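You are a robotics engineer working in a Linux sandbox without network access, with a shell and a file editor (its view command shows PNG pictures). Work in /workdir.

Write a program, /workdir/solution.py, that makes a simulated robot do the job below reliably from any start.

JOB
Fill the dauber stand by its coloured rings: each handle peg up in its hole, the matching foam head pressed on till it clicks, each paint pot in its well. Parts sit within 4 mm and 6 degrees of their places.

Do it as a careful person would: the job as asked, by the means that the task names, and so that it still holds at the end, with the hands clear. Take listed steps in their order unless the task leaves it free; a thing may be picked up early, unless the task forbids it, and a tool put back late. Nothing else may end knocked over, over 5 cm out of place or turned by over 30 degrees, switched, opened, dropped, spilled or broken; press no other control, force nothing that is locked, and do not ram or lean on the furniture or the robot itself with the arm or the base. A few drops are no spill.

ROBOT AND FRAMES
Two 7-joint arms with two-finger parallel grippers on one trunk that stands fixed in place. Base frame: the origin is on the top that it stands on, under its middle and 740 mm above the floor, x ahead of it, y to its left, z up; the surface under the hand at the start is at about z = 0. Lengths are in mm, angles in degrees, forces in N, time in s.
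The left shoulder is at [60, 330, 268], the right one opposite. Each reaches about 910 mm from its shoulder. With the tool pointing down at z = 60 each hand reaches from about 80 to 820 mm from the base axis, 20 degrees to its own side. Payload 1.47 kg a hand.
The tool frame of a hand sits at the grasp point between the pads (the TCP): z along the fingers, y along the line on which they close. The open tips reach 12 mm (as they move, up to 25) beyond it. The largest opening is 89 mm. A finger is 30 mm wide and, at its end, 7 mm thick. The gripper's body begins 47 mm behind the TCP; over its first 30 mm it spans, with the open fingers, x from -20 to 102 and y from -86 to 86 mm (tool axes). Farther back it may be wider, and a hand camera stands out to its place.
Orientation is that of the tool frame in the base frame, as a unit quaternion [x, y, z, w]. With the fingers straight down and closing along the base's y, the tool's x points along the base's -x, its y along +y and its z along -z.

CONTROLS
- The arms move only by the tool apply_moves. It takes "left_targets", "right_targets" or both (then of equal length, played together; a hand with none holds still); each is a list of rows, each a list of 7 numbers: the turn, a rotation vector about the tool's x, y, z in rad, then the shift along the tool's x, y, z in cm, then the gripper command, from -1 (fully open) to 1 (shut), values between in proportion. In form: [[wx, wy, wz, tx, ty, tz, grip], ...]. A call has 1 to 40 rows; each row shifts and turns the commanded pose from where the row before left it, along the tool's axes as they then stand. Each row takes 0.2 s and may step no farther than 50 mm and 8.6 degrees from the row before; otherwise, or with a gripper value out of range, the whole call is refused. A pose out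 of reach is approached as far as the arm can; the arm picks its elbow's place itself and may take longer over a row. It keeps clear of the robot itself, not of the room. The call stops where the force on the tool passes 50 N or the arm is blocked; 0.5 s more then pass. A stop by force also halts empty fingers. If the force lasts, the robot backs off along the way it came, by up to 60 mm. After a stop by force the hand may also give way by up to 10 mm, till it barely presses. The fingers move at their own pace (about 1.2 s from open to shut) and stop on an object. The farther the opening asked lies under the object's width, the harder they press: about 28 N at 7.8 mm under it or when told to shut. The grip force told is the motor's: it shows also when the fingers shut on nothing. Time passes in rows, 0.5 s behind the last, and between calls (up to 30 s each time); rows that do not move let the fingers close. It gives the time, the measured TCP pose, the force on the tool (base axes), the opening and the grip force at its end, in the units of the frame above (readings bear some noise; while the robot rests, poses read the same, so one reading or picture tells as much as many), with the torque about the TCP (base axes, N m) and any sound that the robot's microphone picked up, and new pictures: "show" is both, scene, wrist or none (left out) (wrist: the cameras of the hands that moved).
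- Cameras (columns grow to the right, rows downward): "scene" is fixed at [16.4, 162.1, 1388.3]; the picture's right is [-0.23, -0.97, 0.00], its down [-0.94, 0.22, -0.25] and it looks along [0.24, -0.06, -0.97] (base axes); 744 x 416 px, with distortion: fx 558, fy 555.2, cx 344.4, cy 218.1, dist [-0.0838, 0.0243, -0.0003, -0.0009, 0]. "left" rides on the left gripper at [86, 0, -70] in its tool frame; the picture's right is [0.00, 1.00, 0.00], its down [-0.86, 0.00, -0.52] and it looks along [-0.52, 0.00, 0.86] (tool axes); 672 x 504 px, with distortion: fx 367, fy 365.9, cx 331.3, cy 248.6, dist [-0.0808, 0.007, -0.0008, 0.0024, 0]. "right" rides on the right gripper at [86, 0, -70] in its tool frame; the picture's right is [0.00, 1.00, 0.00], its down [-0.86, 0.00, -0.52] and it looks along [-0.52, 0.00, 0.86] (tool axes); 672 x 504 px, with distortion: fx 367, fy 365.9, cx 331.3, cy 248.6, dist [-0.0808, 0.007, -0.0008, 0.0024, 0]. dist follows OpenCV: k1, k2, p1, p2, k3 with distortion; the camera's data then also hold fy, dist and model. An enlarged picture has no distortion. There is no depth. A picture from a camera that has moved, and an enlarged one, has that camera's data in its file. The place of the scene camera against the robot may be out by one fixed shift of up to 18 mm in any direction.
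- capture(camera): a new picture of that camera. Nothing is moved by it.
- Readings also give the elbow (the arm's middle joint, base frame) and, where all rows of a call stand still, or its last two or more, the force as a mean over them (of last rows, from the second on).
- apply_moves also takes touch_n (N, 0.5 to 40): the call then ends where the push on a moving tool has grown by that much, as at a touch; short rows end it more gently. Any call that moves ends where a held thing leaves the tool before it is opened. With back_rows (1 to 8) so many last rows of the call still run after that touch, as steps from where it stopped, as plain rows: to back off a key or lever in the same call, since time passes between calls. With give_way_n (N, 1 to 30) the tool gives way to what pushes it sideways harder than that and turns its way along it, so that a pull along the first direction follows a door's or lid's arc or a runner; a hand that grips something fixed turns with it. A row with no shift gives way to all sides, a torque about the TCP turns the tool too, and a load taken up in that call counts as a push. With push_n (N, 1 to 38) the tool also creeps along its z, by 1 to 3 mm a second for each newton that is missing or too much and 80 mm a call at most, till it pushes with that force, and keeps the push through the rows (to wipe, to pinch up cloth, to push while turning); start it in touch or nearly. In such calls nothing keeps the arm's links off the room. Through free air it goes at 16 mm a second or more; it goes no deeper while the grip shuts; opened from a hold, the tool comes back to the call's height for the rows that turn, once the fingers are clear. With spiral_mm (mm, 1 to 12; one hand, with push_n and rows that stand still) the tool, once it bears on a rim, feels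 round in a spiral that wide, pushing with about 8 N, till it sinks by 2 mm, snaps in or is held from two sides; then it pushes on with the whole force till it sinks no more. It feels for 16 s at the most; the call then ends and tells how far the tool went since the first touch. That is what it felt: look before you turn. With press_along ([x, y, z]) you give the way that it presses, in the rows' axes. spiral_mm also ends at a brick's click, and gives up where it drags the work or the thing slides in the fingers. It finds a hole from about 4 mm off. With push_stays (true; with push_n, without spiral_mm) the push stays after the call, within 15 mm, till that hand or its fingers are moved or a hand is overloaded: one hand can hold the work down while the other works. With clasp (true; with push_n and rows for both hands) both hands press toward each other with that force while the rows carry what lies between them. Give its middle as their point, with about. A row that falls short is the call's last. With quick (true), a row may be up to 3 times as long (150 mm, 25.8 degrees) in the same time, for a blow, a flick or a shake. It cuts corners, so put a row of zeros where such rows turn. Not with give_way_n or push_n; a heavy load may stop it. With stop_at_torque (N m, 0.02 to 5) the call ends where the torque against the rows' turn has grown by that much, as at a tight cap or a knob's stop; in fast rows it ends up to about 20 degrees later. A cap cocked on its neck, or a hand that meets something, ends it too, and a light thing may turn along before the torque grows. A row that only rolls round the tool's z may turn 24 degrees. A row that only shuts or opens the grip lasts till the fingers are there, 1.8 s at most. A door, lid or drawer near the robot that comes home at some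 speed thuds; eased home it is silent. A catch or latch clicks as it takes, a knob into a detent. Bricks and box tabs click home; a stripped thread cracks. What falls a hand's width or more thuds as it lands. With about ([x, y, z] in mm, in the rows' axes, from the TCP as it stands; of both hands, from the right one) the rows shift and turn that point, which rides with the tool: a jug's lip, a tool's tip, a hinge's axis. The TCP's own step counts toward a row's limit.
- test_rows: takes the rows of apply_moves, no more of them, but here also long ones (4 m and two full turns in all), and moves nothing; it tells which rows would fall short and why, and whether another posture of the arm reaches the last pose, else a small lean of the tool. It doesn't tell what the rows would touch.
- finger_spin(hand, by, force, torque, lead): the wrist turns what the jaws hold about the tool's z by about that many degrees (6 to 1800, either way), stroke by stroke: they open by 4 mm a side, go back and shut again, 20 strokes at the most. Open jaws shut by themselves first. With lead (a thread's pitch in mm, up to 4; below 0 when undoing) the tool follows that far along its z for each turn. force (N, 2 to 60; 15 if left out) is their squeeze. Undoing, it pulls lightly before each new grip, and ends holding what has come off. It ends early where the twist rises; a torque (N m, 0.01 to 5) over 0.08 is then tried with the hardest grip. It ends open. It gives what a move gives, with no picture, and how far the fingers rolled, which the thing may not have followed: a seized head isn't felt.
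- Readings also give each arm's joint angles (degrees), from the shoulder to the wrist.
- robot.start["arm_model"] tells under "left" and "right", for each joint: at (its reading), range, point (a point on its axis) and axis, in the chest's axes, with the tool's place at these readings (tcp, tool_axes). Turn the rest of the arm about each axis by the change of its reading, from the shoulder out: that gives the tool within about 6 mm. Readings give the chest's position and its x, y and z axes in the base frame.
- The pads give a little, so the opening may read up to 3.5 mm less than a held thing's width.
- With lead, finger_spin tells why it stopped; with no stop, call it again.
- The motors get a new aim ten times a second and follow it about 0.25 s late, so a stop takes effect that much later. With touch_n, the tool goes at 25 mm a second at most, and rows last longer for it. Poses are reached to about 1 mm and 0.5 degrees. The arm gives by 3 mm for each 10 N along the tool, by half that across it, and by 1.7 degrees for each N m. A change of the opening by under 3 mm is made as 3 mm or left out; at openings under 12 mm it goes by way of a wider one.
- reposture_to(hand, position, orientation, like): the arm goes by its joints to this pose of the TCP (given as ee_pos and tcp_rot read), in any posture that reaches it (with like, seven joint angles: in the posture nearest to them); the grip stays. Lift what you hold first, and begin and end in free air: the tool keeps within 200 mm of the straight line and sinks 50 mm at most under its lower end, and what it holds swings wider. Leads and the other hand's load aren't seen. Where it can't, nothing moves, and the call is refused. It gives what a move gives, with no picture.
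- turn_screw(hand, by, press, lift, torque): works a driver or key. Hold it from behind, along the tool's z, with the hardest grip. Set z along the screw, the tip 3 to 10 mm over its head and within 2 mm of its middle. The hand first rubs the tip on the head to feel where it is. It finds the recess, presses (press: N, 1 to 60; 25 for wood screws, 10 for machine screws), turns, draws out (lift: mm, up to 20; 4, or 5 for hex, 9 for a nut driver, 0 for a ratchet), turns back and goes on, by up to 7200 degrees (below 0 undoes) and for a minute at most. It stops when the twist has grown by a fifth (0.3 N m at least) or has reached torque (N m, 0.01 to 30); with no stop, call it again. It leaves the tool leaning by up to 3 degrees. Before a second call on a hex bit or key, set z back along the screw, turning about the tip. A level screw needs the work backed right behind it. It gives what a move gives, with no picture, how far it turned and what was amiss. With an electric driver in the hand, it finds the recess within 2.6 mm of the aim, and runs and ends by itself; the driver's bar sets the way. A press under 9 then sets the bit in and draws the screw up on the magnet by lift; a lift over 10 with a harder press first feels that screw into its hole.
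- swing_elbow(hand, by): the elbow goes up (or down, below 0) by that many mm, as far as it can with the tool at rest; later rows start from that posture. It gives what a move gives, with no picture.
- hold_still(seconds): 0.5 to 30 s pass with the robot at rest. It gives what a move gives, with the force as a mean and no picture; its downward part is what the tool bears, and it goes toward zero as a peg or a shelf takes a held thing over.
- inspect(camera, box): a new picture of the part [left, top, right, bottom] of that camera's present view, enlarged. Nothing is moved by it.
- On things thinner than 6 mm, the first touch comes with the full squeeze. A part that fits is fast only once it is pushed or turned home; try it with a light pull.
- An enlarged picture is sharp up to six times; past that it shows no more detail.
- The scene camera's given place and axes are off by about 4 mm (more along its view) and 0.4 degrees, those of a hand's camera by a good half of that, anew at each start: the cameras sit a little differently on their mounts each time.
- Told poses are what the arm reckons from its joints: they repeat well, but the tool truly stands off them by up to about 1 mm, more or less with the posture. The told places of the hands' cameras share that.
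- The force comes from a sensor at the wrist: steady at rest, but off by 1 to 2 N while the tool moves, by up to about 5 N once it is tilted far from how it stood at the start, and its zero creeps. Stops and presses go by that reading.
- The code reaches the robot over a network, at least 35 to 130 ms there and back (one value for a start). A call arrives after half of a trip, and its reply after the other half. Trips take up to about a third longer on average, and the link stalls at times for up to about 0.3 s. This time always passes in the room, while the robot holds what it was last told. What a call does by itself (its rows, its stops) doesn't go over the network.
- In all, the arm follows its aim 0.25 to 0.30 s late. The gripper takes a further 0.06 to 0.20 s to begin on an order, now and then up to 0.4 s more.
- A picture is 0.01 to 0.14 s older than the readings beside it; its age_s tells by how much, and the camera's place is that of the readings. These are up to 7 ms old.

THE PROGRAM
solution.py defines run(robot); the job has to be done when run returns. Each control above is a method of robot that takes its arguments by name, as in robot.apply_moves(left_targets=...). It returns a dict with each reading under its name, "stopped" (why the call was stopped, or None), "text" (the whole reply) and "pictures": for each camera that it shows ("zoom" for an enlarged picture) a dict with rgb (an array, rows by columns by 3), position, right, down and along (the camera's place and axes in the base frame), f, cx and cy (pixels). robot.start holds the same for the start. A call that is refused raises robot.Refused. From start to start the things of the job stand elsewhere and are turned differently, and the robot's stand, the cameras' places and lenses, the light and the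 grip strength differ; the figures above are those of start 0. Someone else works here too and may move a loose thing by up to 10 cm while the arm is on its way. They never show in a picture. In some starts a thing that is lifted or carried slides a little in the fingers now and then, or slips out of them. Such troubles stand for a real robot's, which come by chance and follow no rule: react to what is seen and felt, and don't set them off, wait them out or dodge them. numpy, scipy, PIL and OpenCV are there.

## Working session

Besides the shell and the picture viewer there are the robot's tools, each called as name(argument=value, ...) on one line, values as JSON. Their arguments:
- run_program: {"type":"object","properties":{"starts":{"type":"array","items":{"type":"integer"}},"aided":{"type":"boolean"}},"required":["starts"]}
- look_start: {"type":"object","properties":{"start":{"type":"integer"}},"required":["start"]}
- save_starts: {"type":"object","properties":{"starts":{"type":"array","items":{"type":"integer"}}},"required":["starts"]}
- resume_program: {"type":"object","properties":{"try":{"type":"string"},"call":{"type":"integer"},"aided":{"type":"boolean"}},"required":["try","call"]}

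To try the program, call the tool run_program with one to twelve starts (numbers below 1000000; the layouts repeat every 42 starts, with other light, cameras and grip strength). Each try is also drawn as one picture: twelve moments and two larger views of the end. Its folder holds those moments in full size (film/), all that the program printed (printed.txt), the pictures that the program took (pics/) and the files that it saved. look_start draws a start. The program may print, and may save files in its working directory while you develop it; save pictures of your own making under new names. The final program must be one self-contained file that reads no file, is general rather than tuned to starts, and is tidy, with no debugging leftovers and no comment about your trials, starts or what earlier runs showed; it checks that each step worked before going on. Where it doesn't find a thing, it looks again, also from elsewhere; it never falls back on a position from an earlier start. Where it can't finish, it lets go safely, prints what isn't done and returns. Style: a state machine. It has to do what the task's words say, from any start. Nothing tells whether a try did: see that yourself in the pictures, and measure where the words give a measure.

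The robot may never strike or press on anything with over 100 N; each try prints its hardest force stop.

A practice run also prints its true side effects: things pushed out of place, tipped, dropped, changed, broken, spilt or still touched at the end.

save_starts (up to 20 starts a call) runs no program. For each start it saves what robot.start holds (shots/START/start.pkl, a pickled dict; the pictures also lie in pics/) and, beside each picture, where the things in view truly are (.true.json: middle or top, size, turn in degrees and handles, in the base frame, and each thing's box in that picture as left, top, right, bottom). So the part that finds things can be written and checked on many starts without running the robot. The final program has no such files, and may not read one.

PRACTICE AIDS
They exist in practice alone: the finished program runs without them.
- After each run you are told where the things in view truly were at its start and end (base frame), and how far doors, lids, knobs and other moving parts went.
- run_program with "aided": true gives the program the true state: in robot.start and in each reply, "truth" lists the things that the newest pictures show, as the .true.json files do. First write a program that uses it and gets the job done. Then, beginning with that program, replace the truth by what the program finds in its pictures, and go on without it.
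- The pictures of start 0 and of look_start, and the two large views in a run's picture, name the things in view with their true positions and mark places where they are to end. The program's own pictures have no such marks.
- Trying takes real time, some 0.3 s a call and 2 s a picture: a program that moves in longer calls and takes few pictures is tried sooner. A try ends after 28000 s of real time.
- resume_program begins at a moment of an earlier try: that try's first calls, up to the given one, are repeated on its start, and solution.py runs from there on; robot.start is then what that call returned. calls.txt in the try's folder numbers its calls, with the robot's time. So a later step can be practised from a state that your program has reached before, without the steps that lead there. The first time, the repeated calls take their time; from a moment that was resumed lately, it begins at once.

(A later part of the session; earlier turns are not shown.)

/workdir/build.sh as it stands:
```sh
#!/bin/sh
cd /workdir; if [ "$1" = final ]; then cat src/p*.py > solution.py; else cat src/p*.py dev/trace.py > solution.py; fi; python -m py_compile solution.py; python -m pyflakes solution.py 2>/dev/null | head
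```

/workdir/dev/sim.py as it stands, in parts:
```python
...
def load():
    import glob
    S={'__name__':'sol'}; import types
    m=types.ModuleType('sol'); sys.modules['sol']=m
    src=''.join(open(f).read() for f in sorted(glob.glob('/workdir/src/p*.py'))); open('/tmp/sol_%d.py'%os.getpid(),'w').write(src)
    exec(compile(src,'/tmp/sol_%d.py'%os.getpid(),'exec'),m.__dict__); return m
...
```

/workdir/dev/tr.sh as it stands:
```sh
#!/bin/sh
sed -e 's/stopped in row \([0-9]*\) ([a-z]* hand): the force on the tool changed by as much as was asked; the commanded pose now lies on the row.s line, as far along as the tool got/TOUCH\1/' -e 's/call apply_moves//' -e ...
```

run_program(starts=[4042,4043,4044,4046,4047,4048])

```text
start 4042: the program ran to its end; ended at 653 s after 558 calls; force stops 0; side effects: none; picture: runs/041_start4042/film.png
truly, at the start (base frame, mm): white dauber handle middle [337.0, 198.0, 57.0], turned -90.0 degrees; white paint pot middle [337.0, -390.0, 32.0], turned -90.0 degrees; pink dauber handle middle [255.0, 198.0, 57.0], turned -90.0 degrees; pink paint pot middle [441.0, 180.0, 32.0], turned 116.0 degrees; purple dauber handle middle [337.0, 274.0, 57.0], turned -90.0 degrees; purple paint pot middle [471.0, -145.0, 32.0], turned 96.0 degrees; red dauber handle middle [255.0, 350.0, 57.0], turned -90.0 degrees; red paint pot middle [374.0, 366.0, 32.0], turned 48.0 degrees; green dauber handle middle [255.0, 274.0, 57.0], turned -90.0 degrees; green paint pot middle [489.0, -244.0, 32.0], turned -95.0 degrees; white foam head middle [233.0, -386.0, 30.0], turned -137.0 degrees; pink foam head middle [393.0, -307.0, 30.0], turned -26.0 degrees; purple foam head middle [274.0, -300.0, 30.0], turned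 -120.0 degrees; red foam head middle [131.0, -213.0, 21.0], turned 126.0 degrees; green foam head middle [395.0, -228.0, 30.0], turned -61.0 degrees; dauber stand middle [318.0, -20.0, 29.0], turned -90.0 degrees
truly, at the end (base frame, mm): white paint pot middle [292.0, 108.0, 38.0], turned 0.0 degrees; pink dauber handle middle [347.0, 44.0, 65.0], turned -59.0 degrees; pink paint pot middle [292.0, 44.0, 38.0], turned -139.0 degrees; purple dauber handle middle [347.0, -20.0, 65.0], turned -90.0 degrees; purple paint pot middle [292.0, -19.0, 38.0], turned 171.0 degrees; red dauber handle middle [347.0, -84.0, 65.0], turned -75.0 degrees; red paint pot middle [293.0, -84.0, 38.0], turned -58.0 degrees; green dauber handle middle [347.0, -148.0, 65.0], turned -45.0 degrees; green paint pot middle [293.0, -148.0, 38.0], turned -49.0 degrees; white foam head middle [347.0, 108.0, 124.0], turned 28.0 degrees; pink foam head middle [347.0, 44.0, 124.0], turned 35.0 degrees; purple foam head middle [347.0, -20.0, 124.0], turned -15.0 degrees; red foam head middle [347.0, -84.0, 124.0], turned -144.0 degrees; green foam head middle [347.0, -148.0, 125.0], turned -47.0 degrees; lilac t-shirt middle [165.0, -736.0, 32.0], its own corners (two of the hem, then the upper outer ends) [[119.0, -733.0, 2.0], [165.0, -750.0, 1.0], [214.0, -814.0, 1.0], [155.0, -629.0, 4.0]], the middle of its top edge [216.0, -710.0, 2.0], 21% lying open
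grasp: the left arm was stopped on its way: stopped in row 4 (left hand): the held thing left the tool; the commanded pose is now the measured one
the red pot is not where it was seen
The stand is filled.

start 4043: the program ran to its end; ended at 609 s after 445 calls; force stops 0; side effects: none; picture: runs/041_start4043/film.png
truly, at the start (base frame, mm): white dauber handle middle [287.0, 148.0, 57.0], turned -90.0 degrees; white paint pot middle [287.0, -440.0, 32.0], turned -90.0 degrees; pink dauber handle middle [205.0, 148.0, 57.0], turned -90.0 degrees; pink paint pot middle [387.0, 105.0, 32.0], turned -94.0 degrees; purple dauber handle middle [287.0, 224.0, 57.0], turned -90.0 degrees; purple paint pot middle [405.0, -174.0, 32.0], turned -41.0 degrees; red dauber handle middle [205.0, 300.0, 57.0], turned -90.0 degrees; red paint pot middle [287.0, 300.0, 32.0], turned -90.0 degrees; green dauber handle middle [205.0, 224.0, 57.0], turned -90.0 degrees; green paint pot middle [356.0, -344.0, 32.0], turned 127.0 degrees; white foam head middle [205.0, -440.0, 30.0], turned -90.0 degrees; pink foam head middle [287.0, -364.0, 30.0], turned -90.0 degrees; purple foam head middle [193.0, -318.0, 30.0], turned 88.0 degrees; red foam head middle [119.0, -246.0, 21.0], turned -150.0 degrees; green foam head middle [287.0, -288.0, 30.0], turned -90.0 degrees; dauber stand middle [268.0, -70.0, 29.0], turned -90.0 degrees
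truly, at the end (base frame, mm): white dauber handle middle [297.0, 58.0, 65.0], turned -104.0 degrees; white paint pot middle [242.0, 58.0, 38.0], turned 30.0 degrees; pink dauber handle middle [297.0, -6.0, 65.0], turned -75.0 degrees; pink paint pot middle [242.0, -6.0, 38.0], turned 147.0 degrees; purple dauber handle middle [297.0, -70.0, 65.0], turned -105.0 degrees; purple paint pot middle [242.0, -70.0, 38.0], turned 79.0 degrees; red dauber handle middle [297.0, -134.0, 65.0], turned 120.0 degrees; red paint pot middle [242.0, -134.0, 38.0], turned 165.0 degrees; green dauber handle middle [297.0, -198.0, 65.0], turned 120.0 degrees; green paint pot middle [242.0, -198.0, 38.0], turned 157.0 degrees; white foam head middle [297.0, 58.0, 124.0], turned 45.0 degrees; pink foam head middle [297.0, -6.0, 124.0], turned -15.0 degrees; purple foam head middle [297.0, -70.0, 124.0], turned 43.0 degrees; red foam head middle [297.0, -134.0, 124.0], turned -120.0 degrees; green foam head middle [297.0, -198.0, 124.0], turned -75.0 degrees; lilac t-shirt middle [115.0, -786.0, 32.0], its own corners (two of the hem, then the upper outer ends) [[69.0, -783.0, 2.0], [115.0, -800.0, 1.0], [164.0, -864.0, 1.0], [105.0, -679.0, 4.0]], the middle of its top edge [166.0, -760.0, 2.0], 21% lying open
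The stand is filled.

start 4044: the program ran to its end; ended at 675 s after 550 calls; force stops 0; side effects: none; picture: runs/041_start4044/film.png
truly, at the start (base frame, mm): white dauber handle middle [337.0, 198.0, 57.0], turned -90.0 degrees; white paint pot middle [337.0, -390.0, 32.0], turned -90.0 degrees; pink dauber handle middle [255.0, 198.0, 57.0], turned -90.0 degrees; pink paint pot middle [473.0, 165.0, 32.0], turned 59.0 degrees; purple dauber handle middle [337.0, 274.0, 57.0], turned -90.0 degrees; purple paint pot middle [467.0, -142.0, 32.0], turned 170.0 degrees; red dauber handle middle [255.0, 350.0, 57.0], turned -90.0 degrees; red paint pot middle [365.0, 442.0, 23.0], turned 172.0 degrees; green dauber handle middle [255.0, 274.0, 57.0], turned -90.0 degrees; green paint pot middle [423.0, -285.0, 32.0], turned -73.0 degrees; white foam head middle [243.0, -367.0, 30.0], turned 92.0 degrees; pink foam head middle [365.0, -317.0, 30.0], turned -84.0 degrees; purple foam head middle [255.0, -314.0, 30.0], turned -90.0 degrees; red foam head middle [226.0, -231.0, 30.0], turned 147.0 degrees; green foam head middle [337.0, -238.0, 30.0], turned -90.0 degrees; dauber stand middle [318.0, -20.0, 29.0], turned -90.0 degrees
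truly, at the end (base frame, mm): white dauber handle middle [347.0, 108.0, 65.0], turned -105.0 degrees; white paint pot middle [292.0, 108.0, 38.0], turned 0.0 degrees; pink dauber handle middle [347.0, 44.0, 65.0], turned -60.0 degrees; pink paint pot middle [292.0, 44.0, 38.0], turned 134.0 degrees; purple dauber handle middle [347.0, -20.0, 65.0], turned -105.0 degrees; purple paint pot middle [292.0, -20.0, 38.0], turned 25.0 degrees; red dauber handle middle [347.0, -84.0, 65.0], turned -38.0 degrees; red paint pot middle [292.0, -84.0, 38.0], turned 67.0 degrees; green dauber handle middle [347.0, -148.0, 65.0], turned -45.0 degrees; green paint pot middle [293.0, -148.0, 38.0], turned 30.0 degrees; white foam head middle [347.0, 108.0, 124.0], turned 32.0 degrees; pink foam head middle [347.0, 44.0, 124.0], turned -98.0 degrees; purple foam head middle [347.0, -20.0, 124.0], turned -30.0 degrees; red foam head middle [347.0, -84.0, 124.0], turned 158.0 degrees; green foam head middle [347.0, -148.0, 124.0], turned -75.0 degrees; lilac t-shirt middle [165.0, -736.0, 32.0], its own corners (two of the hem, then the upper outer ends) [[119.0, -733.0, 2.0], [165.0, -750.0, 1.0], [214.0, -814.0, 1.0], [155.0, -629.0, 4.0]], the middle of its top edge [216.0, -710.0, 2.0], 21% lying open
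carry: the left arm was stopped on its way: stopped in row 14 (left hand): the held thing left the tool; the commanded pose is now the measured one
grasp: the right arm was stopped on its way: stopped in row 4 (right hand): the held thing left the tool; the commanded pose is now the measured one
grasp: the right arm was stopped on its way: stopped in row 4 (right hand): the held thing left the tool; the commanded pose is now the measured one
The stand is filled.

start 4046: the program ran to its end; ended at 584 s after 461 calls; force stops 0; side effects: none; picture: runs/041_start4046/film.png
truly, at the start (base frame, mm): white dauber handle middle [337.0, 398.0, 57.0], turned -90.0 degrees; white paint pot middle [337.0, -190.0, 32.0], turned -90.0 degrees; pink dauber handle middle [255.0, 398.0, 57.0], turned -90.0 degrees; pink paint pot middle [471.0, 313.0, 32.0], turned -29.0 degrees; purple dauber handle middle [337.0, 474.0, 57.0], turned -90.0 degrees; purple paint pot middle [414.0, -5.0, 32.0], turned -156.0 degrees; red dauber handle middle [255.0, 550.0, 57.0], turned -90.0 degrees; red paint pot middle [394.0, 512.0, 32.0], turned -32.0 degrees; green dauber handle middle [255.0, 474.0, 57.0], turned -90.0 degrees; green paint pot middle [414.0, -64.0, 32.0], turned 132.0 degrees; white foam head middle [103.0, -133.0, 21.0], turned 153.0 degrees; pink foam head middle [337.0, -114.0, 30.0], turned -90.0 degrees; purple foam head middle [122.0, -1.0, 21.0], turned -32.0 degrees; red foam head middle [208.0, 3.0, 30.0], turned 89.0 degrees; green foam head middle [320.0, -16.0, 30.0], turned 174.0 degrees; dauber stand middle [318.0, 180.0, 29.0], turned -90.0 degrees
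truly, at the end (base frame, mm): white dauber handle middle [347.0, 308.0, 65.0], turned -105.0 degrees; white paint pot middle [292.0, 308.0, 38.0], turned -15.0 degrees; pink dauber handle middle [347.0, 244.0, 65.0], turned -75.0 degrees; pink paint pot middle [292.0, 244.0, 38.0], turned -119.0 degrees; purple dauber handle middle [347.0, 180.0, 65.0], turned -105.0 degrees; purple paint pot middle [292.0, 180.0, 38.0], turned 83.0 degrees; red dauber handle middle [347.0, 116.0, 65.0], turned 180.0 degrees; red paint pot middle [292.0, 116.0, 38.0], turned 75.0 degrees; green dauber handle middle [347.0, 52.0, 65.0], turned 180.0 degrees; green paint pot middle [292.0, 52.0, 38.0], turned 162.0 degrees; white foam head middle [347.0, 308.0, 124.0], turned 33.0 degrees; pink foam head middle [347.0, 244.0, 124.0], turned 0.0 degrees; purple foam head middle [347.0, 180.0, 124.0], turned 58.0 degrees; red foam head middle [347.0, 116.0, 124.0], turned 105.0 degrees; green foam head middle [347.0, 52.0, 124.0], turned -171.0 degrees; lilac t-shirt middle [165.0, -536.0, 32.0], its own corners (two of the hem, then the upper outer ends) [[119.0, -533.0, 2.0], [164.0, -550.0, 1.0], [214.0, -614.0, 1.0], [155.0, -429.0, 4.0]], the middle of its top edge [216.0, -510.0, 2.0], 21% lying open
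grasp: the fingers missed the white head
the white head is not where it was seen
The stand is filled.

start 4047: the program ran to its end; ended at 562 s after 442 calls; force stops 0; side effects: none; picture: runs/041_start4047/film.png
truly, at the start (base frame, mm): white dauber handle middle [337.0, 398.0, 57.0], turned -90.0 degrees; white paint pot middle [337.0, -190.0, 32.0], turned -90.0 degrees; pink dauber handle middle [255.0, 398.0, 57.0], turned -90.0 degrees; pink paint pot middle [494.0, 320.0, 32.0], turned -74.0 degrees; purple dauber handle middle [337.0, 474.0, 57.0], turned -90.0 degrees; purple paint pot middle [415.0, -2.0, 32.0], turned 15.0 degrees; red dauber handle middle [255.0, 550.0, 57.0], turned -90.0 degrees; red paint pot middle [392.0, 525.0, 32.0], turned -163.0 degrees; green dauber handle middle [255.0, 474.0, 57.0], turned -90.0 degrees; green paint pot middle [413.0, -148.0, 32.0], turned 168.0 degrees; white foam head middle [137.0, -195.0, 21.0], turned 44.0 degrees; pink foam head middle [337.0, -114.0, 30.0], turned -90.0 degrees; purple foam head middle [120.0, 11.0, 21.0], turned -170.0 degrees; red foam head middle [216.0, -45.0, 30.0], turned -95.0 degrees; green foam head middle [349.0, -23.0, 30.0], turned 166.0 degrees; dauber stand middle [318.0, 180.0, 29.0], turned -90.0 degrees
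truly, at the end (base frame, mm): white dauber handle middle [347.0, 308.0, 65.0], turned -105.0 degrees; white paint pot middle [292.0, 309.0, 38.0], turned -15.0 degrees; pink dauber handle middle [347.0, 244.0, 65.0], turned -75.0 degrees; pink paint pot middle [292.0, 244.0, 38.0], turned -153.0 degrees; purple dauber handle middle [347.0, 180.0, 65.0], turned -150.0 degrees; purple paint pot middle [292.0, 180.0, 38.0], turned 152.0 degrees; red dauber handle middle [347.0, 116.0, 65.0], turned -120.0 degrees; red paint pot middle [292.0, 116.0, 38.0], turned -102.0 degrees; green paint pot middle [292.0, 52.0, 38.0], turned -132.0 degrees; white foam head middle [347.0, 308.0, 124.0], turned 85.0 degrees; pink foam head middle [347.0, 244.0, 124.0], turned -45.0 degrees; purple foam head middle [347.0, 180.0, 124.0], turned -170.0 degrees; red foam head middle [347.0, 116.0, 124.0], turned -79.0 degrees; green foam head middle [347.0, 52.0, 124.0], turned 166.0 degrees; lilac t-shirt middle [165.0, -536.0, 32.0], its own corners (two of the hem, then the upper outer ends) [[119.0, -533.0, 2.0], [165.0, -550.0, 1.0], [214.0, -614.0, 1.0], [155.0, -429.0, 4.0]], the middle of its top edge [216.0, -510.0, 2.0], 21% lying open; printing block middle [50.0, -720.0, 14.0], turned 98.0 degrees
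The stand is filled.

start 4048: the program ran to its end; ended at 565 s after 471 calls; force stops 0; side effects: none; picture: runs/041_start4048/film.png
truly, at the start (base frame, mm): white dauber handle middle [287.0, 148.0, 57.0], turned -90.0 degrees; white paint pot middle [309.0, -442.0, 32.0], turned 166.0 degrees; pink dauber handle middle [205.0, 148.0, 57.0], turned -90.0 degrees; pink paint pot middle [377.0, 30.0, 32.0], turned -91.0 degrees; purple dauber handle middle [287.0, 224.0, 57.0], turned -90.0 degrees; purple paint pot middle [369.0, -182.0, 32.0], turned -90.0 degrees; red dauber handle middle [205.0, 300.0, 57.0], turned -90.0 degrees; red paint pot middle [327.0, 283.0, 32.0], turned 38.0 degrees; green dauber handle middle [205.0, 224.0, 57.0], turned -90.0 degrees; green paint pot middle [394.0, -343.0, 32.0], turned -128.0 degrees; white foam head middle [225.0, -422.0, 30.0], turned -81.0 degrees; pink foam head middle [294.0, -357.0, 30.0], turned -52.0 degrees; purple foam head middle [230.0, -345.0, 30.0], turned -96.0 degrees; red foam head middle [77.0, -230.0, 21.0], turned 125.0 degrees; green foam head middle [310.0, -278.0, 30.0], turned 71.0 degrees; dauber stand middle [268.0, -70.0, 29.0], turned -90.0 degrees
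truly, at the end (base frame, mm): white paint pot middle [243.0, 58.0, 38.0], turned -60.0 degrees; pink dauber handle middle [297.0, -6.0, 65.0], turned -75.0 degrees; pink paint pot middle [242.0, -6.0, 38.0], turned 149.0 degrees; purple dauber handle middle [297.0, -70.0, 65.0], turned -105.0 degrees; purple paint pot middle [242.0, -70.0, 38.0], turned 45.0 degrees; red dauber handle middle [297.0, -134.0, 65.0], turned 119.0 degrees; red paint pot middle [242.0, -134.0, 38.0], turned -69.0 degrees; green dauber handle middle [297.0, -198.0, 65.0], turned 119.0 degrees; green paint pot middle [243.0, -198.0, 38.0], turned -113.0 degrees; white foam head middle [297.0, 58.0, 124.0], turned -125.0 degrees; pink foam head middle [297.0, -6.0, 124.0], turned -21.0 degrees; purple foam head middle [297.0, -70.0, 124.0], turned -36.0 degrees; red foam head middle [297.0, -134.0, 124.0], turned 111.0 degrees; green foam head middle [297.0, -198.0, 124.0], turned 101.0 degrees; lilac t-shirt middle [115.0, -786.0, 32.0], its own corners (two of the hem, then the upper outer ends) [[69.0, -783.0, 2.0], [115.0, -800.0, 1.0], [164.0, -864.0, 1.0], [105.0, -679.0, 4.0]], the middle of its top edge [166.0, -760.0, 2.0], 21% lying open
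grasp: the fingers missed the red pot
the red pot is not where it was seen
The stand is filled.
```

```bash
cd /workdir; grep -h "REFUSED\|test_rows" runs/041*/trace.txt | cut -c1-260 | head -20; python dev/sm.py 041 | cut -c1-260 | tail -30; grep -B3 -A12 "left the tool" runs/041_start4044/trace.txt | dev/tr.sh | cut -c1-180 | head -70
```

```text
041_start4042 seen 15 END 652.8 cpu 84.271069829 | examine white head 0.56; purple pot 4 tries; search red pot; examine red pot 0.00; search red pot
041_start4043 seen 15 END 608.7 cpu 97.888759627 | 
041_start4044 seen 15 END 675.1 cpu 83.835488987 | in_hand pink handle 0.40; search red handle; in_hand red handle 0.44; search purple pot; search purple pot
041_start4046 seen 15 END 584.3 cpu 75.048702239 | in_hand pink handle 0.40; in_hand purple handle 0.41; release purple handle 0.44/0.66; examine white head 0.45; examine white head 0.00; red pot 3 tries
041_start4047 seen 15 END 562.0 cpu 60.004602589 | in_hand pink handle 0.39; in_hand purple handle 0.28
041_start4048 seen 15 END 565.0 cpu 66.187782482 | in_hand purple handle 0.38; release purple handle 0.42/0.67; examine red pot 0.00
 examine True 0.76 handle in socket v3 [255.1 349.9 56.7] tilt 0.0
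 {} t 212.3 stopped: stopped in row 14 (left hand): the held thing left the tool; the commanded pose is now the measured one [] z [385.6 -70. 170.9] w 11.8 F [0.3, 0.3, -0.1]
 >> carry: the left arm was stopped on its way: stopped in row 14 (left hand): the held thing left the tool; the commanded pose is now the measured one
 !! SETBACK
RECOVER red handle t 212.3
SEARCH red handle t 212.3
 pic 28 left [397.1, -43.4, 188.4] w 88.9 yaw -105 lean -9 track 0.2 0.30
APPROACH red handle t 216.0
 plan right pitch -62.0 STANDING at 50.0
 pic 29 right [486.0, -100.2, 101.7] w 19.8 yaw 122 lean 26 track 2.0 0.43
 examine True 0.81 handle v1 [469. -71.1 16.2] tilt 86.7
--
 pic 50 right [467.7, -175.1, 118.1] w 49.8 yaw 90 lean 24 track 1.3 0.26
 examine True 0.87 pot v3 [ 467. -142.1 31.4] tilt 0.2
 {} t 434.9 stopped: stopped in row 4 (right hand): the held thing left the tool; the commanded pose is now the measured one [] z [ 467.4 -174.7 116.9] w 24.3 F [0.4, 0.2, 0.2]
 >> grasp: the right arm was stopped on its way: stopped in row 4 (right hand): the held thing left the tool; the commanded pose is now the measured one
 !! SETBACK
RECOVER purple pot t 434.9
SEARCH purple pot t 434.9
 pic 51 right [473.9, -148.7, 186.8] w 88.5 yaw -105 lean -9 track 0.6 0.15
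APPROACH green pot t 441.2
 plan right pitch 18.0 HOME at 35.0
 pic 52 right [436.1, -263.4, 119.1] w 49.8 yaw -120 lean 18 track 1.1 0.35
 examine True 0.76 pot v3 [ 423.1 -285.3 31.5] tilt 0.2
--
 examine True 0.78 pot v1 [ 476. -219.2 26.1] tilt 89.9
 {} t 599.1 stopped: stopped in row 4 (right hand): the held thing left the tool; the commanded pose is now the measured one [] z [ 485.2 -265.8 102. ] w 25.1 F [0.1, 0.4, 0.2]
 >> grasp: the right arm was stopped on its way: stopped in row 4 (right hand): the held thing left the tool; the commanded pose is now the measured one
 !! SETBACK
RECOVER purple pot t 599.1
SEARCH purple pot t 599.1
 pic 66 right [460.8, -244.5, 186.4] w 88.9 yaw 45 lean -9 track 0.4 0.37
APPROACH purple pot t 603.0
 plan right pitch -62.0 STANDING at 35.0
 pic 67 right [496.9, -302.8, 102.0] w 49.8 yaw 100 lean 28 track 1.2 0.18
 examine True 0.78 pot v1 [ 488.5 -254.4 26. ] tilt 90.0
```

```bash
cd /workdir && grep -n "white head" -A3 runs/041_start4046/trace.txt | dev/tr.sh | cut -c1-180 | head -60; ls runs/041_start4046/pics | grep png | tr '\n' ' '
```

```text
26: seen white head 0.71 v3 [ 102.9 -132.3 21.4] tilt 0.0
27- seen pink head 0.77 v3 [ 337. -113.2 30.2] tilt 0.1
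28- seen purple head 0.84 v3 [121.4 -0.3 21.1] tilt 0.1
29- seen red head 0.83 v3 [207.8 3.8 30.1] tilt 0.1
--
197:APPROACH white head t 336.4
198- plan right pitch 18.0 HOME at 25.0
199- pic 42 right [108.8, -108.0, 101.9] w 55.8 yaw -105 lean 18 track 1.0 0.12
200- examine True 0.45 head v3 [ 102.9 -131.6 21.3] tilt 0.0
201:GRASP white head t 341.4
202: >> grasp: the fingers missed the white head
203- !! SETBACK
204:RECOVER white head t 354.4
205:CHOOSE white head t 354.4
206:APPROACH white head t 354.4
207- plan right pitch 24.0 HOME at 25.0
208- pic 43 right [119.9, -103.7, 97.7] w 55.8 yaw -120 lean 24 track 0.9 0.16
209- examine False 0.00 head v0 [ 102.9 -131.6 21.3] tilt 0.0
210: >> the white head is not where it was seen
211:CHOOSE white head t 357.1
212:APPROACH white head t 357.1
213- plan right pitch 12.0 HOME at 25.0
214- pic 44 right [154.0, -40.6, 102.9] w 55.8 yaw -120 lean 12 track 0.9 0.14
215- examine True 0.72 head v1 [146.5 -55.1 20.9] tilt 0.1
216:GRASP white head t 364.6
217:CARRY white head t 374.1
218:ALIGN white head t 380.2
219- pic 45 right [347.9, 306.5, 173.6] w 40.6 yaw 120 lean 12 track 0.6 0.45
220- in_hand 0.64 foot [ 4.4 -0.1 35.3] was [ 4.5 -0. 35.7] axis [-12.1 -0. ] was [-12. 0.] [346.3 309.3 159.4] tilt 0.4
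221- track_stand True [317.88, 180.38] 0.01
--
223:INSERT white head t 381.0
224- sink_to [-0.1 0.4 -0.2] t 384.8
225- {'touch_n': 16.0} t 387.6 stopped: TOUCH10 ['heard: snap'] z [349.4 305.7 137.9] w 40.6 F [-0.2, 0.0, 1.3]
226:RELEASE white head t 387.6
227- pic 46 right [349.0, 305.3, 191.2] w 55.8 yaw 120 lean 12 track 0.9 0.78
228: at_home white head 0.74 share 1.00 [346.6 307.8 124.2] tilt 0.1
229:CHOOSE white head t 390.9
230-APPROACH purple pot t 390.9
231- plan right pitch 24.0 HOME at 35.0
232- pic 47 right [428.8, -32.8, 116.1] w 49.5 yaw 120 lean 24 track 1.6 0.47
--
334: at_home white head 0.00 share 0.00 [347. 308.8 124.2] tilt 0.0
335: at_home white head 0.92 share 0.77 [346.6 309.2 124.3] tilt 0.2
336- at_home pink head 0.89 share 1.00 [347.3 244.6 124.2] tilt 0.1
337- at_home pink head 0.87 share 0.90 [346.8 245.5 124.3] tilt 0.1
338- at_home purple head 0.94 share 1.00 [347. 180.7 124.1] tilt 0.1
000_left.png 000_right.png 000_scene.png 004_right.png 012_left.png 015_left.png 019_left.png 022_left.png 026_left.png 030_left.png 035_left.png 046_right.png 049_right.png 053_right.png 057_right.png 060_right.png 064_right.png 077_left.png 086_left.png 095_left.png 099_left.png 108_left.png 116_left.png 121_left.png 135_left.png 143_left.png 147_left.png 157_left.png 165_left.png 170_left.png 183_left.png 190_left.png 196_left.png 205_left.png 213_left.png 218_left.png 228_left.png 236_left.png 241_left.png 251_left.png 258_left.png 266_right.png 279_right.png 286_right.png 291_right.png 301_right.png 305_right.png 318_right.png 326_right.png 331_right.png 347_right.png 354_right.png 363_right.png 379_right.png 386_right.png 395_right.png 411_right.png 418_right.png 429_right.png 444_right.png 452_right.png 465_left.png 481_left.png 497_left.png 500_left.png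 503_left.png 
```

```bash
cd /workdir && ./build.sh final && cp solution.py dev/final_b.py && md5sum solution.py && grep -c "trace\|truth" solution.py; diff dev/final_12of12.py solution.py
```

```text
6afe813455932e74c4a6f66fbd123956  solution.py
0
1500,1501c1500,1501
<     def reposture(self, hand, pose, posture):
<         """Go to a pose by the joints; False if the robot won't."""
---
>     def reposture(self, hand, pose, posture, splits=3):
>         """Go to a pose by the joints, in halves if the robot won't do it at once; False if that fails too."""
1506c1506
<             return False
---
>             return splits > 0 and self.reposture_in_halves(hand, pose, posture, splits - 1)
1509a1510,1520
> 
>     def reposture_in_halves(self, hand, pose, posture, splits):
>         """Stop halfway, with the tool brought back to the straight line, so that it swings out less."""
>         arm, start = self.arms[hand], self.joints(hand)
>         halfway = (start + posture)[None] / 2
>         swung = arm.forward(halfway)[2]
>         halfway = arm.slide(halfway, swung, Pose((self.aim[hand].p + pose.p)[None] / 2, swung.R))
>         stages = np.vstack([np.linspace(start, halfway[0], 12), np.linspace(halfway[0], posture, 12)])
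>         return (arm.slack(halfway[0]) > 3.0 and self.is_clear(hand, start, stages)
>                 and self.reposture(hand, select(arm.forward(halfway)[2], 0), halfway[0], splits)
>                 and self.reposture(hand, pose, posture, splits))
```

run_program(starts=[52097,61134,70015,83221,91360,120455])

```text
start 52097: the program ran to its end; ended at 650 s after 534 calls; force stops 0; side effects: none; picture: runs/042_start52097/film.png
truly, at the start (base frame, mm): white dauber handle middle [337.0, 98.0, 57.0], turned -90.0 degrees; white paint pot middle [370.0, -525.0, 32.0], turned 24.0 degrees; pink dauber handle middle [255.0, 98.0, 57.0], turned -90.0 degrees; pink paint pot middle [430.0, 35.0, 32.0], turned -141.0 degrees; purple dauber handle middle [337.0, 174.0, 57.0], turned -90.0 degrees; purple paint pot middle [418.0, -301.0, 32.0], turned -44.0 degrees; red dauber handle middle [255.0, 250.0, 57.0], turned -90.0 degrees; red paint pot middle [350.0, 248.0, 32.0], turned -23.0 degrees; green dauber handle middle [255.0, 174.0, 57.0], turned -90.0 degrees; green paint pot middle [507.0, -406.0, 32.0], turned -25.0 degrees; white foam head middle [227.0, -641.0, 20.0], turned 174.0 degrees; pink foam head middle [359.0, -426.0, 30.0], turned 51.0 degrees; purple foam head middle [266.0, -425.0, 30.0], turned -72.0 degrees; red foam head middle [255.0, -338.0, 30.0], turned -90.0 degrees; green foam head middle [337.0, -338.0, 30.0], turned -90.0 degrees; dauber stand middle [318.0, -120.0, 29.0], turned -90.0 degrees
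truly, at the end (base frame, mm): white dauber handle middle [347.0, 8.0, 65.0], turned -134.0 degrees; white paint pot middle [292.0, 8.0, 38.0], turned 174.0 degrees; pink dauber handle middle [347.0, -56.0, 65.0], turned -75.0 degrees; pink paint pot middle [292.0, -56.0, 38.0], turned 157.0 degrees; purple dauber handle middle [347.0, -120.0, 65.0], turned -135.0 degrees; purple paint pot middle [292.0, -119.0, 38.0], turned 166.0 degrees; red dauber handle middle [347.0, -184.0, 65.0], turned -75.0 degrees; red paint pot middle [293.0, -184.0, 38.0], turned -158.0 degrees; green dauber handle middle [347.0, -248.0, 65.0], turned -30.0 degrees; green paint pot middle [292.0, -247.0, 38.0], turned 81.0 degrees; white foam head middle [347.0, 8.0, 124.0], turned 119.0 degrees; pink foam head middle [347.0, -56.0, 124.0], turned 66.0 degrees; purple foam head middle [347.0, -120.0, 124.0], turned 18.0 degrees; red foam head middle [347.0, -184.0, 124.0], turned -45.0 degrees; green foam head middle [347.0, -248.0, 124.0], turned -90.0 degrees; lilac t-shirt middle [165.0, -836.0, 32.0], its own corners (two of the hem, then the upper outer ends) [[119.0, -833.0, 2.0], [165.0, -850.0, 1.0], [214.0, -914.0, 1.0], [155.0, -729.0, 4.0]], the middle of its top edge [216.0, -810.0, 2.0], 21% lying open
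a view is left out: no way for the left hand
grasp: the fingers missed the pink pot
The stand is filled.

start 61134: the program ran to its end; ended at 578 s after 450 calls; force stops 0; side effects: none; picture: runs/042_start61134/film.png
truly, at the start (base frame, mm): white dauber handle middle [337.0, 398.0, 57.0], turned -90.0 degrees; white paint pot middle [383.0, -211.0, 32.0], turned 75.0 degrees; pink dauber handle middle [255.0, 398.0, 57.0], turned -90.0 degrees; pink paint pot middle [427.0, 298.0, 32.0], turned 62.0 degrees; purple dauber handle middle [337.0, 474.0, 57.0], turned -90.0 degrees; purple paint pot middle [400.0, -40.0, 32.0], turned -42.0 degrees; red dauber handle middle [255.0, 550.0, 57.0], turned -90.0 degrees; red paint pot middle [348.0, 524.0, 32.0], turned 58.0 degrees; green dauber handle middle [255.0, 474.0, 57.0], turned -90.0 degrees; green paint pot middle [455.0, -124.0, 32.0], turned 37.0 degrees; white foam head middle [85.0, -172.0, 21.0], turned -60.0 degrees; pink foam head middle [337.0, -114.0, 30.0], turned -90.0 degrees; purple foam head middle [226.0, -150.0, 30.0], turned -119.0 degrees; red foam head middle [91.0, -4.0, 21.0], turned -168.0 degrees; green foam head middle [337.0, -38.0, 30.0], turned -90.0 degrees; dauber stand middle [318.0, 180.0, 29.0], turned -90.0 degrees
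truly, at the end (base frame, mm): white paint pot middle [292.0, 308.0, 38.0], turned 135.0 degrees; pink dauber handle middle [347.0, 244.0, 65.0], turned -75.0 degrees; pink paint pot middle [292.0, 244.0, 38.0], turned -59.0 degrees; purple dauber handle middle [347.0, 180.0, 65.0], turned -105.0 degrees; purple paint pot middle [292.0, 180.0, 38.0], turned -177.0 degrees; red dauber handle middle [347.0, 116.0, 65.0], turned -165.0 degrees; red paint pot middle [292.0, 116.0, 38.0], turned 163.0 degrees; green paint pot middle [292.0, 52.0, 38.0], turned 82.0 degrees; white foam head middle [346.0, 308.0, 125.0], turned 166.0 degrees; pink foam head middle [347.0, 244.0, 124.0], turned -30.0 degrees; purple foam head middle [347.0, 180.0, 125.0], turned 136.0 degrees; red foam head middle [347.0, 116.0, 124.0], turned -108.0 degrees; green foam head middle [347.0, 52.0, 124.0], turned -75.0 degrees; lilac t-shirt middle [165.0, -536.0, 32.0], its own corners (two of the hem, then the upper outer ends) [[119.0, -533.0, 2.0], [165.0, -550.0, 1.0], [214.0, -614.0, 1.0], [155.0, -429.0, 4.0]], the middle of its top edge [216.0, -510.0, 2.0], 21% lying open; printing block middle [50.0, -720.0, 14.0], turned 98.0 degrees
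The stand is filled.

start 70015: the program ran to its end; ended at 678 s after 507 calls; force stops 0; side effects: none; picture: runs/042_start70015/film.png
truly, at the start (base frame, mm): white dauber handle middle [337.0, 398.0, 57.0], turned -90.0 degrees; white paint pot middle [331.0, -270.0, 17.0], turned -2.0 degrees; pink dauber handle middle [255.0, 398.0, 57.0], turned -90.0 degrees; pink paint pot middle [465.0, 336.0, 32.0], turned 169.0 degrees; purple dauber handle middle [337.0, 474.0, 57.0], turned -90.0 degrees; purple paint pot middle [449.0, -21.0, 32.0], turned 117.0 degrees; red dauber handle middle [255.0, 550.0, 57.0], turned -90.0 degrees; red paint pot middle [360.0, 550.0, 32.0], turned -94.0 degrees; green dauber handle middle [255.0, 474.0, 57.0], turned -90.0 degrees; green paint pot middle [431.0, -142.0, 32.0], turned 154.0 degrees; white foam head middle [126.0, -177.0, 21.0], turned -167.0 degrees; pink foam head middle [337.0, -114.0, 30.0], turned -90.0 degrees; purple foam head middle [99.0, 21.0, 21.0], turned -30.0 degrees; red foam head middle [106.0, 116.0, 21.0], turned -119.0 degrees; green foam head middle [337.0, -38.0, 30.0], turned -90.0 degrees; dauber parts board middle [380.0, 180.0, 17.0], turned -90.0 degrees
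truly, at the end (base frame, mm): white dauber handle middle [347.0, 308.0, 65.0], turned -105.0 degrees; white paint pot middle [292.0, 308.0, 38.0], turned -16.0 degrees; pink dauber handle middle [347.0, 244.0, 65.0], turned -75.0 degrees; pink paint pot middle [291.0, 244.0, 38.0], turned 79.0 degrees; purple dauber handle middle [347.0, 180.0, 65.0], turned -150.0 degrees; purple paint pot middle [292.0, 180.0, 38.0], turned 117.0 degrees; red dauber handle middle [347.0, 116.0, 65.0], turned -121.0 degrees; red paint pot middle [292.0, 116.0, 38.0], turned -49.0 degrees; green paint pot middle [292.0, 52.0, 38.0], turned -147.0 degrees; white foam head middle [347.0, 308.0, 124.0], turned -9.0 degrees; pink foam head middle [347.0, 244.0, 124.0], turned 0.0 degrees; purple foam head middle [347.0, 180.0, 124.0], turned 33.0 degrees; red foam head middle [347.0, 116.0, 124.0], turned -119.0 degrees; green foam head middle [347.0, 52.0, 124.0], turned -60.0 degrees; lilac t-shirt middle [165.0, -536.0, 32.0], its own corners (two of the hem, then the upper outer ends) [[119.0, -533.0, 2.0], [164.0, -550.0, 1.0], [214.0, -614.0, 1.0], [155.0, -429.0, 4.0]], the middle of its top edge [216.0, -510.0, 2.0], 21% lying open; printing block middle [50.0, -720.0, 14.0], turned 98.0 degrees
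insert: the white head did not go home; it stopped -16 mm above its place
insert: the white head did not go home; it stopped -17 mm above its place
insert: the white head did not go home; it stopped -17 mm above its place
The stand is filled.

start 83221: the program ran to its end; ended at 648 s after 516 calls; force stops 0; side effects: none; picture: runs/042_start83221/film.png
truly, at the start (base frame, mm): white dauber handle middle [337.0, 198.0, 57.0], turned -90.0 degrees; white paint pot middle [406.0, -477.0, 17.0], turned -179.0 degrees; pink dauber handle middle [255.0, 198.0, 57.0], turned -90.0 degrees; pink paint pot middle [480.0, 155.0, 32.0], turned -179.0 degrees; purple dauber handle middle [337.0, 274.0, 57.0], turned -90.0 degrees; purple paint pot middle [438.0, -218.0, 32.0], turned -66.0 degrees; red dauber handle middle [255.0, 350.0, 57.0], turned -90.0 degrees; red paint pot middle [394.0, 318.0, 32.0], turned 24.0 degrees; green dauber handle middle [255.0, 274.0, 57.0], turned -90.0 degrees; green paint pot middle [437.0, -323.0, 32.0], turned 171.0 degrees; white foam head middle [211.0, -410.0, 30.0], turned -63.0 degrees; pink foam head middle [342.0, -344.0, 30.0], turned 82.0 degrees; purple foam head middle [279.0, -278.0, 30.0], turned 103.0 degrees; red foam head middle [188.0, -245.0, 26.0], turned 126.0 degrees; green foam head middle [361.0, -217.0, 30.0], turned 5.0 degrees; dauber parts board middle [380.0, -20.0, 17.0], turned -90.0 degrees
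truly, at the end (base frame, mm): white paint pot middle [292.0, 108.0, 38.0], turned 63.0 degrees; pink dauber handle middle [347.0, 44.0, 65.0], turned -60.0 degrees; pink paint pot middle [292.0, 44.0, 38.0], turned -89.0 degrees; purple dauber handle middle [347.0, -20.0, 65.0], turned -90.0 degrees; purple paint pot middle [292.0, -19.0, 38.0], turned 173.0 degrees; red dauber handle middle [347.0, -84.0, 65.0], turned -74.0 degrees; red paint pot middle [293.0, -83.0, 38.0], turned -36.0 degrees; green dauber handle middle [347.0, -148.0, 65.0], turned -45.0 degrees; green paint pot middle [293.0, -148.0, 38.0], turned -99.0 degrees; white foam head middle [347.0, 108.0, 124.0], turned -94.0 degrees; pink foam head middle [347.0, 44.0, 124.0], turned 111.0 degrees; purple foam head middle [346.0, -20.0, 125.0], turned 58.0 degrees; red foam head middle [347.0, -84.0, 124.0], turned -141.0 degrees; green foam head middle [347.0, -148.0, 124.0], turned 5.0 degrees; lilac t-shirt middle [165.0, -736.0, 32.0], its own corners (two of the hem, then the upper outer ends) [[119.0, -733.0, 2.0], [165.0, -750.0, 1.0], [214.0, -814.0, 1.0], [155.0, -629.0, 4.0]], the middle of its top edge [216.0, -710.0, 2.0], 21% lying open
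The stand is filled.

start 91360: the program ran to its end; ended at 580 s after 490 calls; force stops 0; side effects: none; picture: runs/042_start91360/film.png
truly, at the start (base frame, mm): white dauber handle middle [337.0, 198.0, 57.0], turned -90.0 degrees; white paint pot middle [337.0, -390.0, 32.0], turned -90.0 degrees; pink dauber handle middle [255.0, 198.0, 57.0], turned -90.0 degrees; pink paint pot middle [441.0, 180.0, 32.0], turned 116.0 degrees; purple dauber handle middle [337.0, 274.0, 57.0], turned -90.0 degrees; purple paint pot middle [471.0, -145.0, 32.0], turned 96.0 degrees; red dauber handle middle [255.0, 350.0, 57.0], turned -90.0 degrees; red paint pot middle [374.0, 366.0, 32.0], turned 48.0 degrees; green dauber handle middle [255.0, 274.0, 57.0], turned -90.0 degrees; green paint pot middle [489.0, -244.0, 32.0], turned -95.0 degrees; white foam head middle [233.0, -386.0, 30.0], turned -137.0 degrees; pink foam head middle [393.0, -307.0, 30.0], turned -26.0 degrees; purple foam head middle [274.0, -300.0, 30.0], turned -120.0 degrees; red foam head middle [131.0, -213.0, 21.0], turned 126.0 degrees; green foam head middle [395.0, -228.0, 30.0], turned -61.0 degrees; dauber stand middle [318.0, -20.0, 29.0], turned -90.0 degrees
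truly, at the end (base frame, mm): white dauber handle middle [347.0, 108.0, 65.0], turned -90.0 degrees; white paint pot middle [292.0, 108.0, 38.0], turned 0.0 degrees; pink dauber handle middle [347.0, 44.0, 65.0], turned -59.0 degrees; pink paint pot middle [292.0, 44.0, 38.0], turned -139.0 degrees; purple dauber handle middle [347.0, -20.0, 65.0], turned -105.0 degrees; purple paint pot middle [292.0, -20.0, 38.0], turned 36.0 degrees; red dauber handle middle [347.0, -84.0, 65.0], turned -75.0 degrees; red paint pot middle [292.0, -84.0, 38.0], turned -27.0 degrees; green dauber handle middle [347.0, -148.0, 65.0], turned -46.0 degrees; green paint pot middle [293.0, -148.0, 38.0], turned -50.0 degrees; white foam head middle [346.0, 108.0, 124.0], turned -166.0 degrees; pink foam head middle [347.0, 44.0, 124.0], turned 34.0 degrees; purple foam head middle [347.0, -20.0, 124.0], turned -13.0 degrees; red foam head middle [347.0, -84.0, 124.0], turned -179.0 degrees; green foam head middle [347.0, -148.0, 125.0], turned -65.0 degrees; lilac t-shirt middle [165.0, -736.0, 32.0], its own corners (two of the hem, then the upper outer ends) [[119.0, -733.0, 2.0], [164.0, -750.0, 1.0], [214.0, -814.0, 1.0], [155.0, -629.0, 4.0]], the middle of its top edge [216.0, -710.0, 2.0], 21% lying open
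the green head is not where it was seen
The stand is filled.

start 120455: the program ran to its end; ended at 587 s after 465 calls; force stops 0; side effects: none; picture: runs/042_start120455/film.png
truly, at the start (base frame, mm): white dauber handle middle [337.0, 198.0, 57.0], turned -90.0 degrees; white paint pot middle [351.0, -402.0, 32.0], turned -104.0 degrees; pink dauber handle middle [255.0, 198.0, 57.0], turned -90.0 degrees; pink paint pot middle [471.0, 162.0, 32.0], turned 110.0 degrees; purple dauber handle middle [337.0, 274.0, 57.0], turned -90.0 degrees; purple paint pot middle [473.0, -232.0, 32.0], turned 175.0 degrees; red dauber handle middle [255.0, 350.0, 57.0], turned -90.0 degrees; red paint pot middle [392.0, 346.0, 32.0], turned -152.0 degrees; green dauber handle middle [255.0, 274.0, 57.0], turned -90.0 degrees; green paint pot middle [480.0, -307.0, 32.0], turned -80.0 degrees; white foam head middle [238.0, -421.0, 30.0], turned 42.0 degrees; pink foam head middle [337.0, -314.0, 30.0], turned -90.0 degrees; purple foam head middle [227.0, -319.0, 30.0], turned -154.0 degrees; red foam head middle [259.0, -255.0, 30.0], turned 84.0 degrees; green foam head middle [337.0, -238.0, 30.0], turned -90.0 degrees; dauber stand middle [318.0, -20.0, 29.0], turned -90.0 degrees
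truly, at the end (base frame, mm): white dauber handle middle [347.0, 108.0, 65.0], turned -104.0 degrees; white paint pot middle [292.0, 109.0, 38.0], turned -29.0 degrees; pink dauber handle middle [347.0, 44.0, 65.0], turned -60.0 degrees; pink paint pot middle [292.0, 45.0, 38.0], turned -160.0 degrees; purple dauber handle middle [347.0, -20.0, 65.0], turned -149.0 degrees; purple paint pot middle [292.0, -20.0, 38.0], turned -80.0 degrees; red dauber handle middle [347.0, -84.0, 65.0], turned -75.0 degrees; red paint pot middle [293.0, -84.0, 38.0], turned 148.0 degrees; green dauber handle middle [347.0, -148.0, 65.0], turned -45.0 degrees; green paint pot middle [292.0, -148.0, 38.0], turned -5.0 degrees; white foam head middle [347.0, 108.0, 124.0], turned 177.0 degrees; pink foam head middle [347.0, 44.0, 124.0], turned -30.0 degrees; purple foam head middle [347.0, -20.0, 124.0], turned -79.0 degrees; red foam head middle [347.0, -84.0, 124.0], turned 114.0 degrees; green foam head middle [347.0, -148.0, 124.0], turned -76.0 degrees; lilac t-shirt middle [165.0, -736.0, 32.0], its own corners (two of the hem, then the upper outer ends) [[119.0, -733.0, 2.0], [165.0, -750.0, 1.0], [214.0, -814.0, 1.0], [155.0, -629.0, 4.0]], the middle of its top edge [216.0, -710.0, 2.0], 21% lying open
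The stand is filled.
```

```bash
cd /workdir && ls runs/042_start70015/pics | grep png | sed 's/.png//' | tr '\n' ' '; echo; cat dev/pm.py; python - <<'EOF'
import json,glob,numpy as np
for f in sorted(glob.glob('/workdir/runs/042_start70015/pics/*.json')):
    d=json.load(open(f))
    if 'scene' in f: continue
    R=np.column_stack([d['right'],d['down'],d['along']])
    from scipy.spatial.transform import Rotation as Ro
    M=Ro.from_rotvec([0,-np.radians(31),0]).as_matrix()@Ro.from_rotvec([0,0,np.pi/2]).as_matrix()
    T=R@M.T; p=np.array(d['position'])-T@np.array([86,0,-70.])
    n=int(f.split('/')[-1][:3])
    if 180<n<420: print(f.split('/')[-1],p.round(1),'yaw',round(np.degrees(np.arctan2(-T[0,1],T[1,1]))),'lean',round(np.degrees(np.arcsin(-T[2,0]))))
EOF
```

```text
000_left 000_right 000_scene 004_right 012_left 015_left 019_left 022_left 026_left 030_left 034_left 042_right 045_right 049_right 053_right 056_right 060_right 072_left 081_left 090_left 094_left 103_left 111_left 116_left 132_left 140_left 144_left 155_left 162_left 167_left 180_left 187_left 193_left 202_left 210_left 214_left 223_left 230_left 236_left 246_left 253_left 261_right 273_right 281_right 289_left 301_left 311_left 320_left 334_left 338_left 347_right 359_right 367_right 372_right 387_right 395_right 404_right 419_right 427_right 436_right 446_right 450_right 454_right 470_right 477_right 488_right 503_right 510_right 519_left 535_left 543_left 546_left 549_left 
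"""montage of trace pictures: pm.py RUN n n n ..."""
import sys,glob,cv2,numpy as np
d='/workdir/runs/'+sys.argv[1]; files=sorted(f for f in glob.glob(d+'/pics/*.png') if '/000_' not in f); T=[]
for n in map(int,sys.argv[2:]):
    im=cv2.imread(files[n-1]); cv2.putText(im,str(n),(5,25),0,.8,(0,0,255),2); T.append(im)
c=min(3,len(T)) if len(T)!=4 else 2
while len(T)%c: T.append(T[0]*0)
cv2.imwrite('/tmp/m.png',np.vstack([np.hstack(T[i:i+c]) for i in range(0,len(T),c)]))
187_left.json [346.2 116.6 167.2] yaw -150 lean 0
193_left.json [335.1 -37.6 114.6] yaw 165 lean 0
202_left.json [345.9  52.4 173.5] yaw -165 lean 0
210_left.json [345.9  52.5 192.1] yaw -165 lean 0
214_left.json [114.2 101.7 104.8] yaw 120 lean 12
223_left.json [346.3 114.1 175.1] yaw 120 lean 12
230_left.json [346.9 115.1 192.3] yaw 120 lean 12
236_left.json [129.2  13.8  98.2] yaw 165 lean 24
246_left.json [348.8 183.3 174.5] yaw -135 lean 24
253_left.json [349.2 183.4 189.5] yaw -135 lean 25
261_right.json [ 336.5 -114.2  115. ] yaw -165 lean 0
273_right.json [346.8 243.8 174.2] yaw -75 lean 0
281_right.json [346.9 242.8 191. ] yaw -75 lean 1
289_left.json [ 127.  -178.4  105.8] yaw -150 lean 0
301_left.json [345.1 309.7 174.9] yaw -105 lean 0
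311_left.json [346.3 308.8 175.5] yaw -105 lean 0
320_left.json [346.  308.3 175.3] yaw -105 lean 0
334_left.json [239.5 -90.1  82.6] yaw -135 lean 1
338_left.json [240.6 -89.4  89.1] yaw -135 lean 0
347_right.json [233.7 -71.6 110.9] yaw -75 lean 12
359_right.json [345.  306.9 174. ] yaw 60 lean 12
367_right.json [347.1 308.6 191.2] yaw 60 lean 13
372_right.json [416.5 -21.1 117. ] yaw 0 lean 24
387_right.json [289.5 179.2  93.3] yaw 0 lean 24
395_right.json [288.8 179.3 114.2] yaw 0 lean 24
404_right.json [ 415.9 -114.5  115.9] yaw -60 lean 24
419_right.json [289.6  51.6  91.2] yaw 0 lean 25
```

```bash
cd /workdir && python - <<'EOF'
import cv2,numpy as np
T=[]
for n in ['289_left','301_left','311_left','320_left','334_left','359_right']:
    im=cv2.imread(f'runs/042_start70015/pics/{n}.png'); cv2.putText(im,n,(5,25),0,.8,(0,0,255),2); T.append(im)
cv2.imwrite('/tmp/m.png',np.vstack([np.hstack(T[:3]),np.hstack(T[3:])]))
EOF
sed -n 262,310p runs/042_start70015/calls.txt | awk '{printf "%s %s %s | ",$1,$2,$4}'
```

```text
262 379.6 test_rows | 263 379.9 test_rows | 264 380.0 test_rows | 265 383.8 apply_moves | 266 383.9 test_rows | 267 384.7 apply_moves | 268 386.0 apply_moves | 269 386.9 apply_moves | 270 387.7 apply_moves | 271 390.3 apply_moves | 272 391.8 apply_moves | 273 391.9 test_rows | 274 392.7 apply_moves | 275 392.8 test_rows | 276 393.6 apply_moves | 277 394.9 apply_moves | 278 395.7 apply_moves | 279 396.6 apply_moves | 280 399.2 apply_moves | 281 400.6 apply_moves | 282 400.8 test_rows | 283 401.6 apply_moves | 284 401.7 test_rows | 285 402.5 apply_moves | 286 403.8 apply_moves | 287 404.7 apply_moves | 288 405.5 apply_moves | 289 408.3 apply_moves | 290 409.8 apply_moves | 291 410.6 test_rows | 292 410.8 test_rows | 293 411.0 test_rows | 294 411.2 test_rows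 | 295 411.3 test_rows | 296 414.8 apply_moves | 297 414.9 test_rows | 298 415.7 apply_moves | 299 420.1 apply_moves | 300 421.3 apply_moves | 301 422.6 apply_moves | 302 423.4 apply_moves | 303 424.2 test_rows | 304 424.3 test_rows | 305 429.7 apply_moves | 306 431.0 reposture_to | 307 431.1 test_rows | 308 434.9 apply_moves | 309 435.0 test_rows | 310 435.8 apply_moves | 
```

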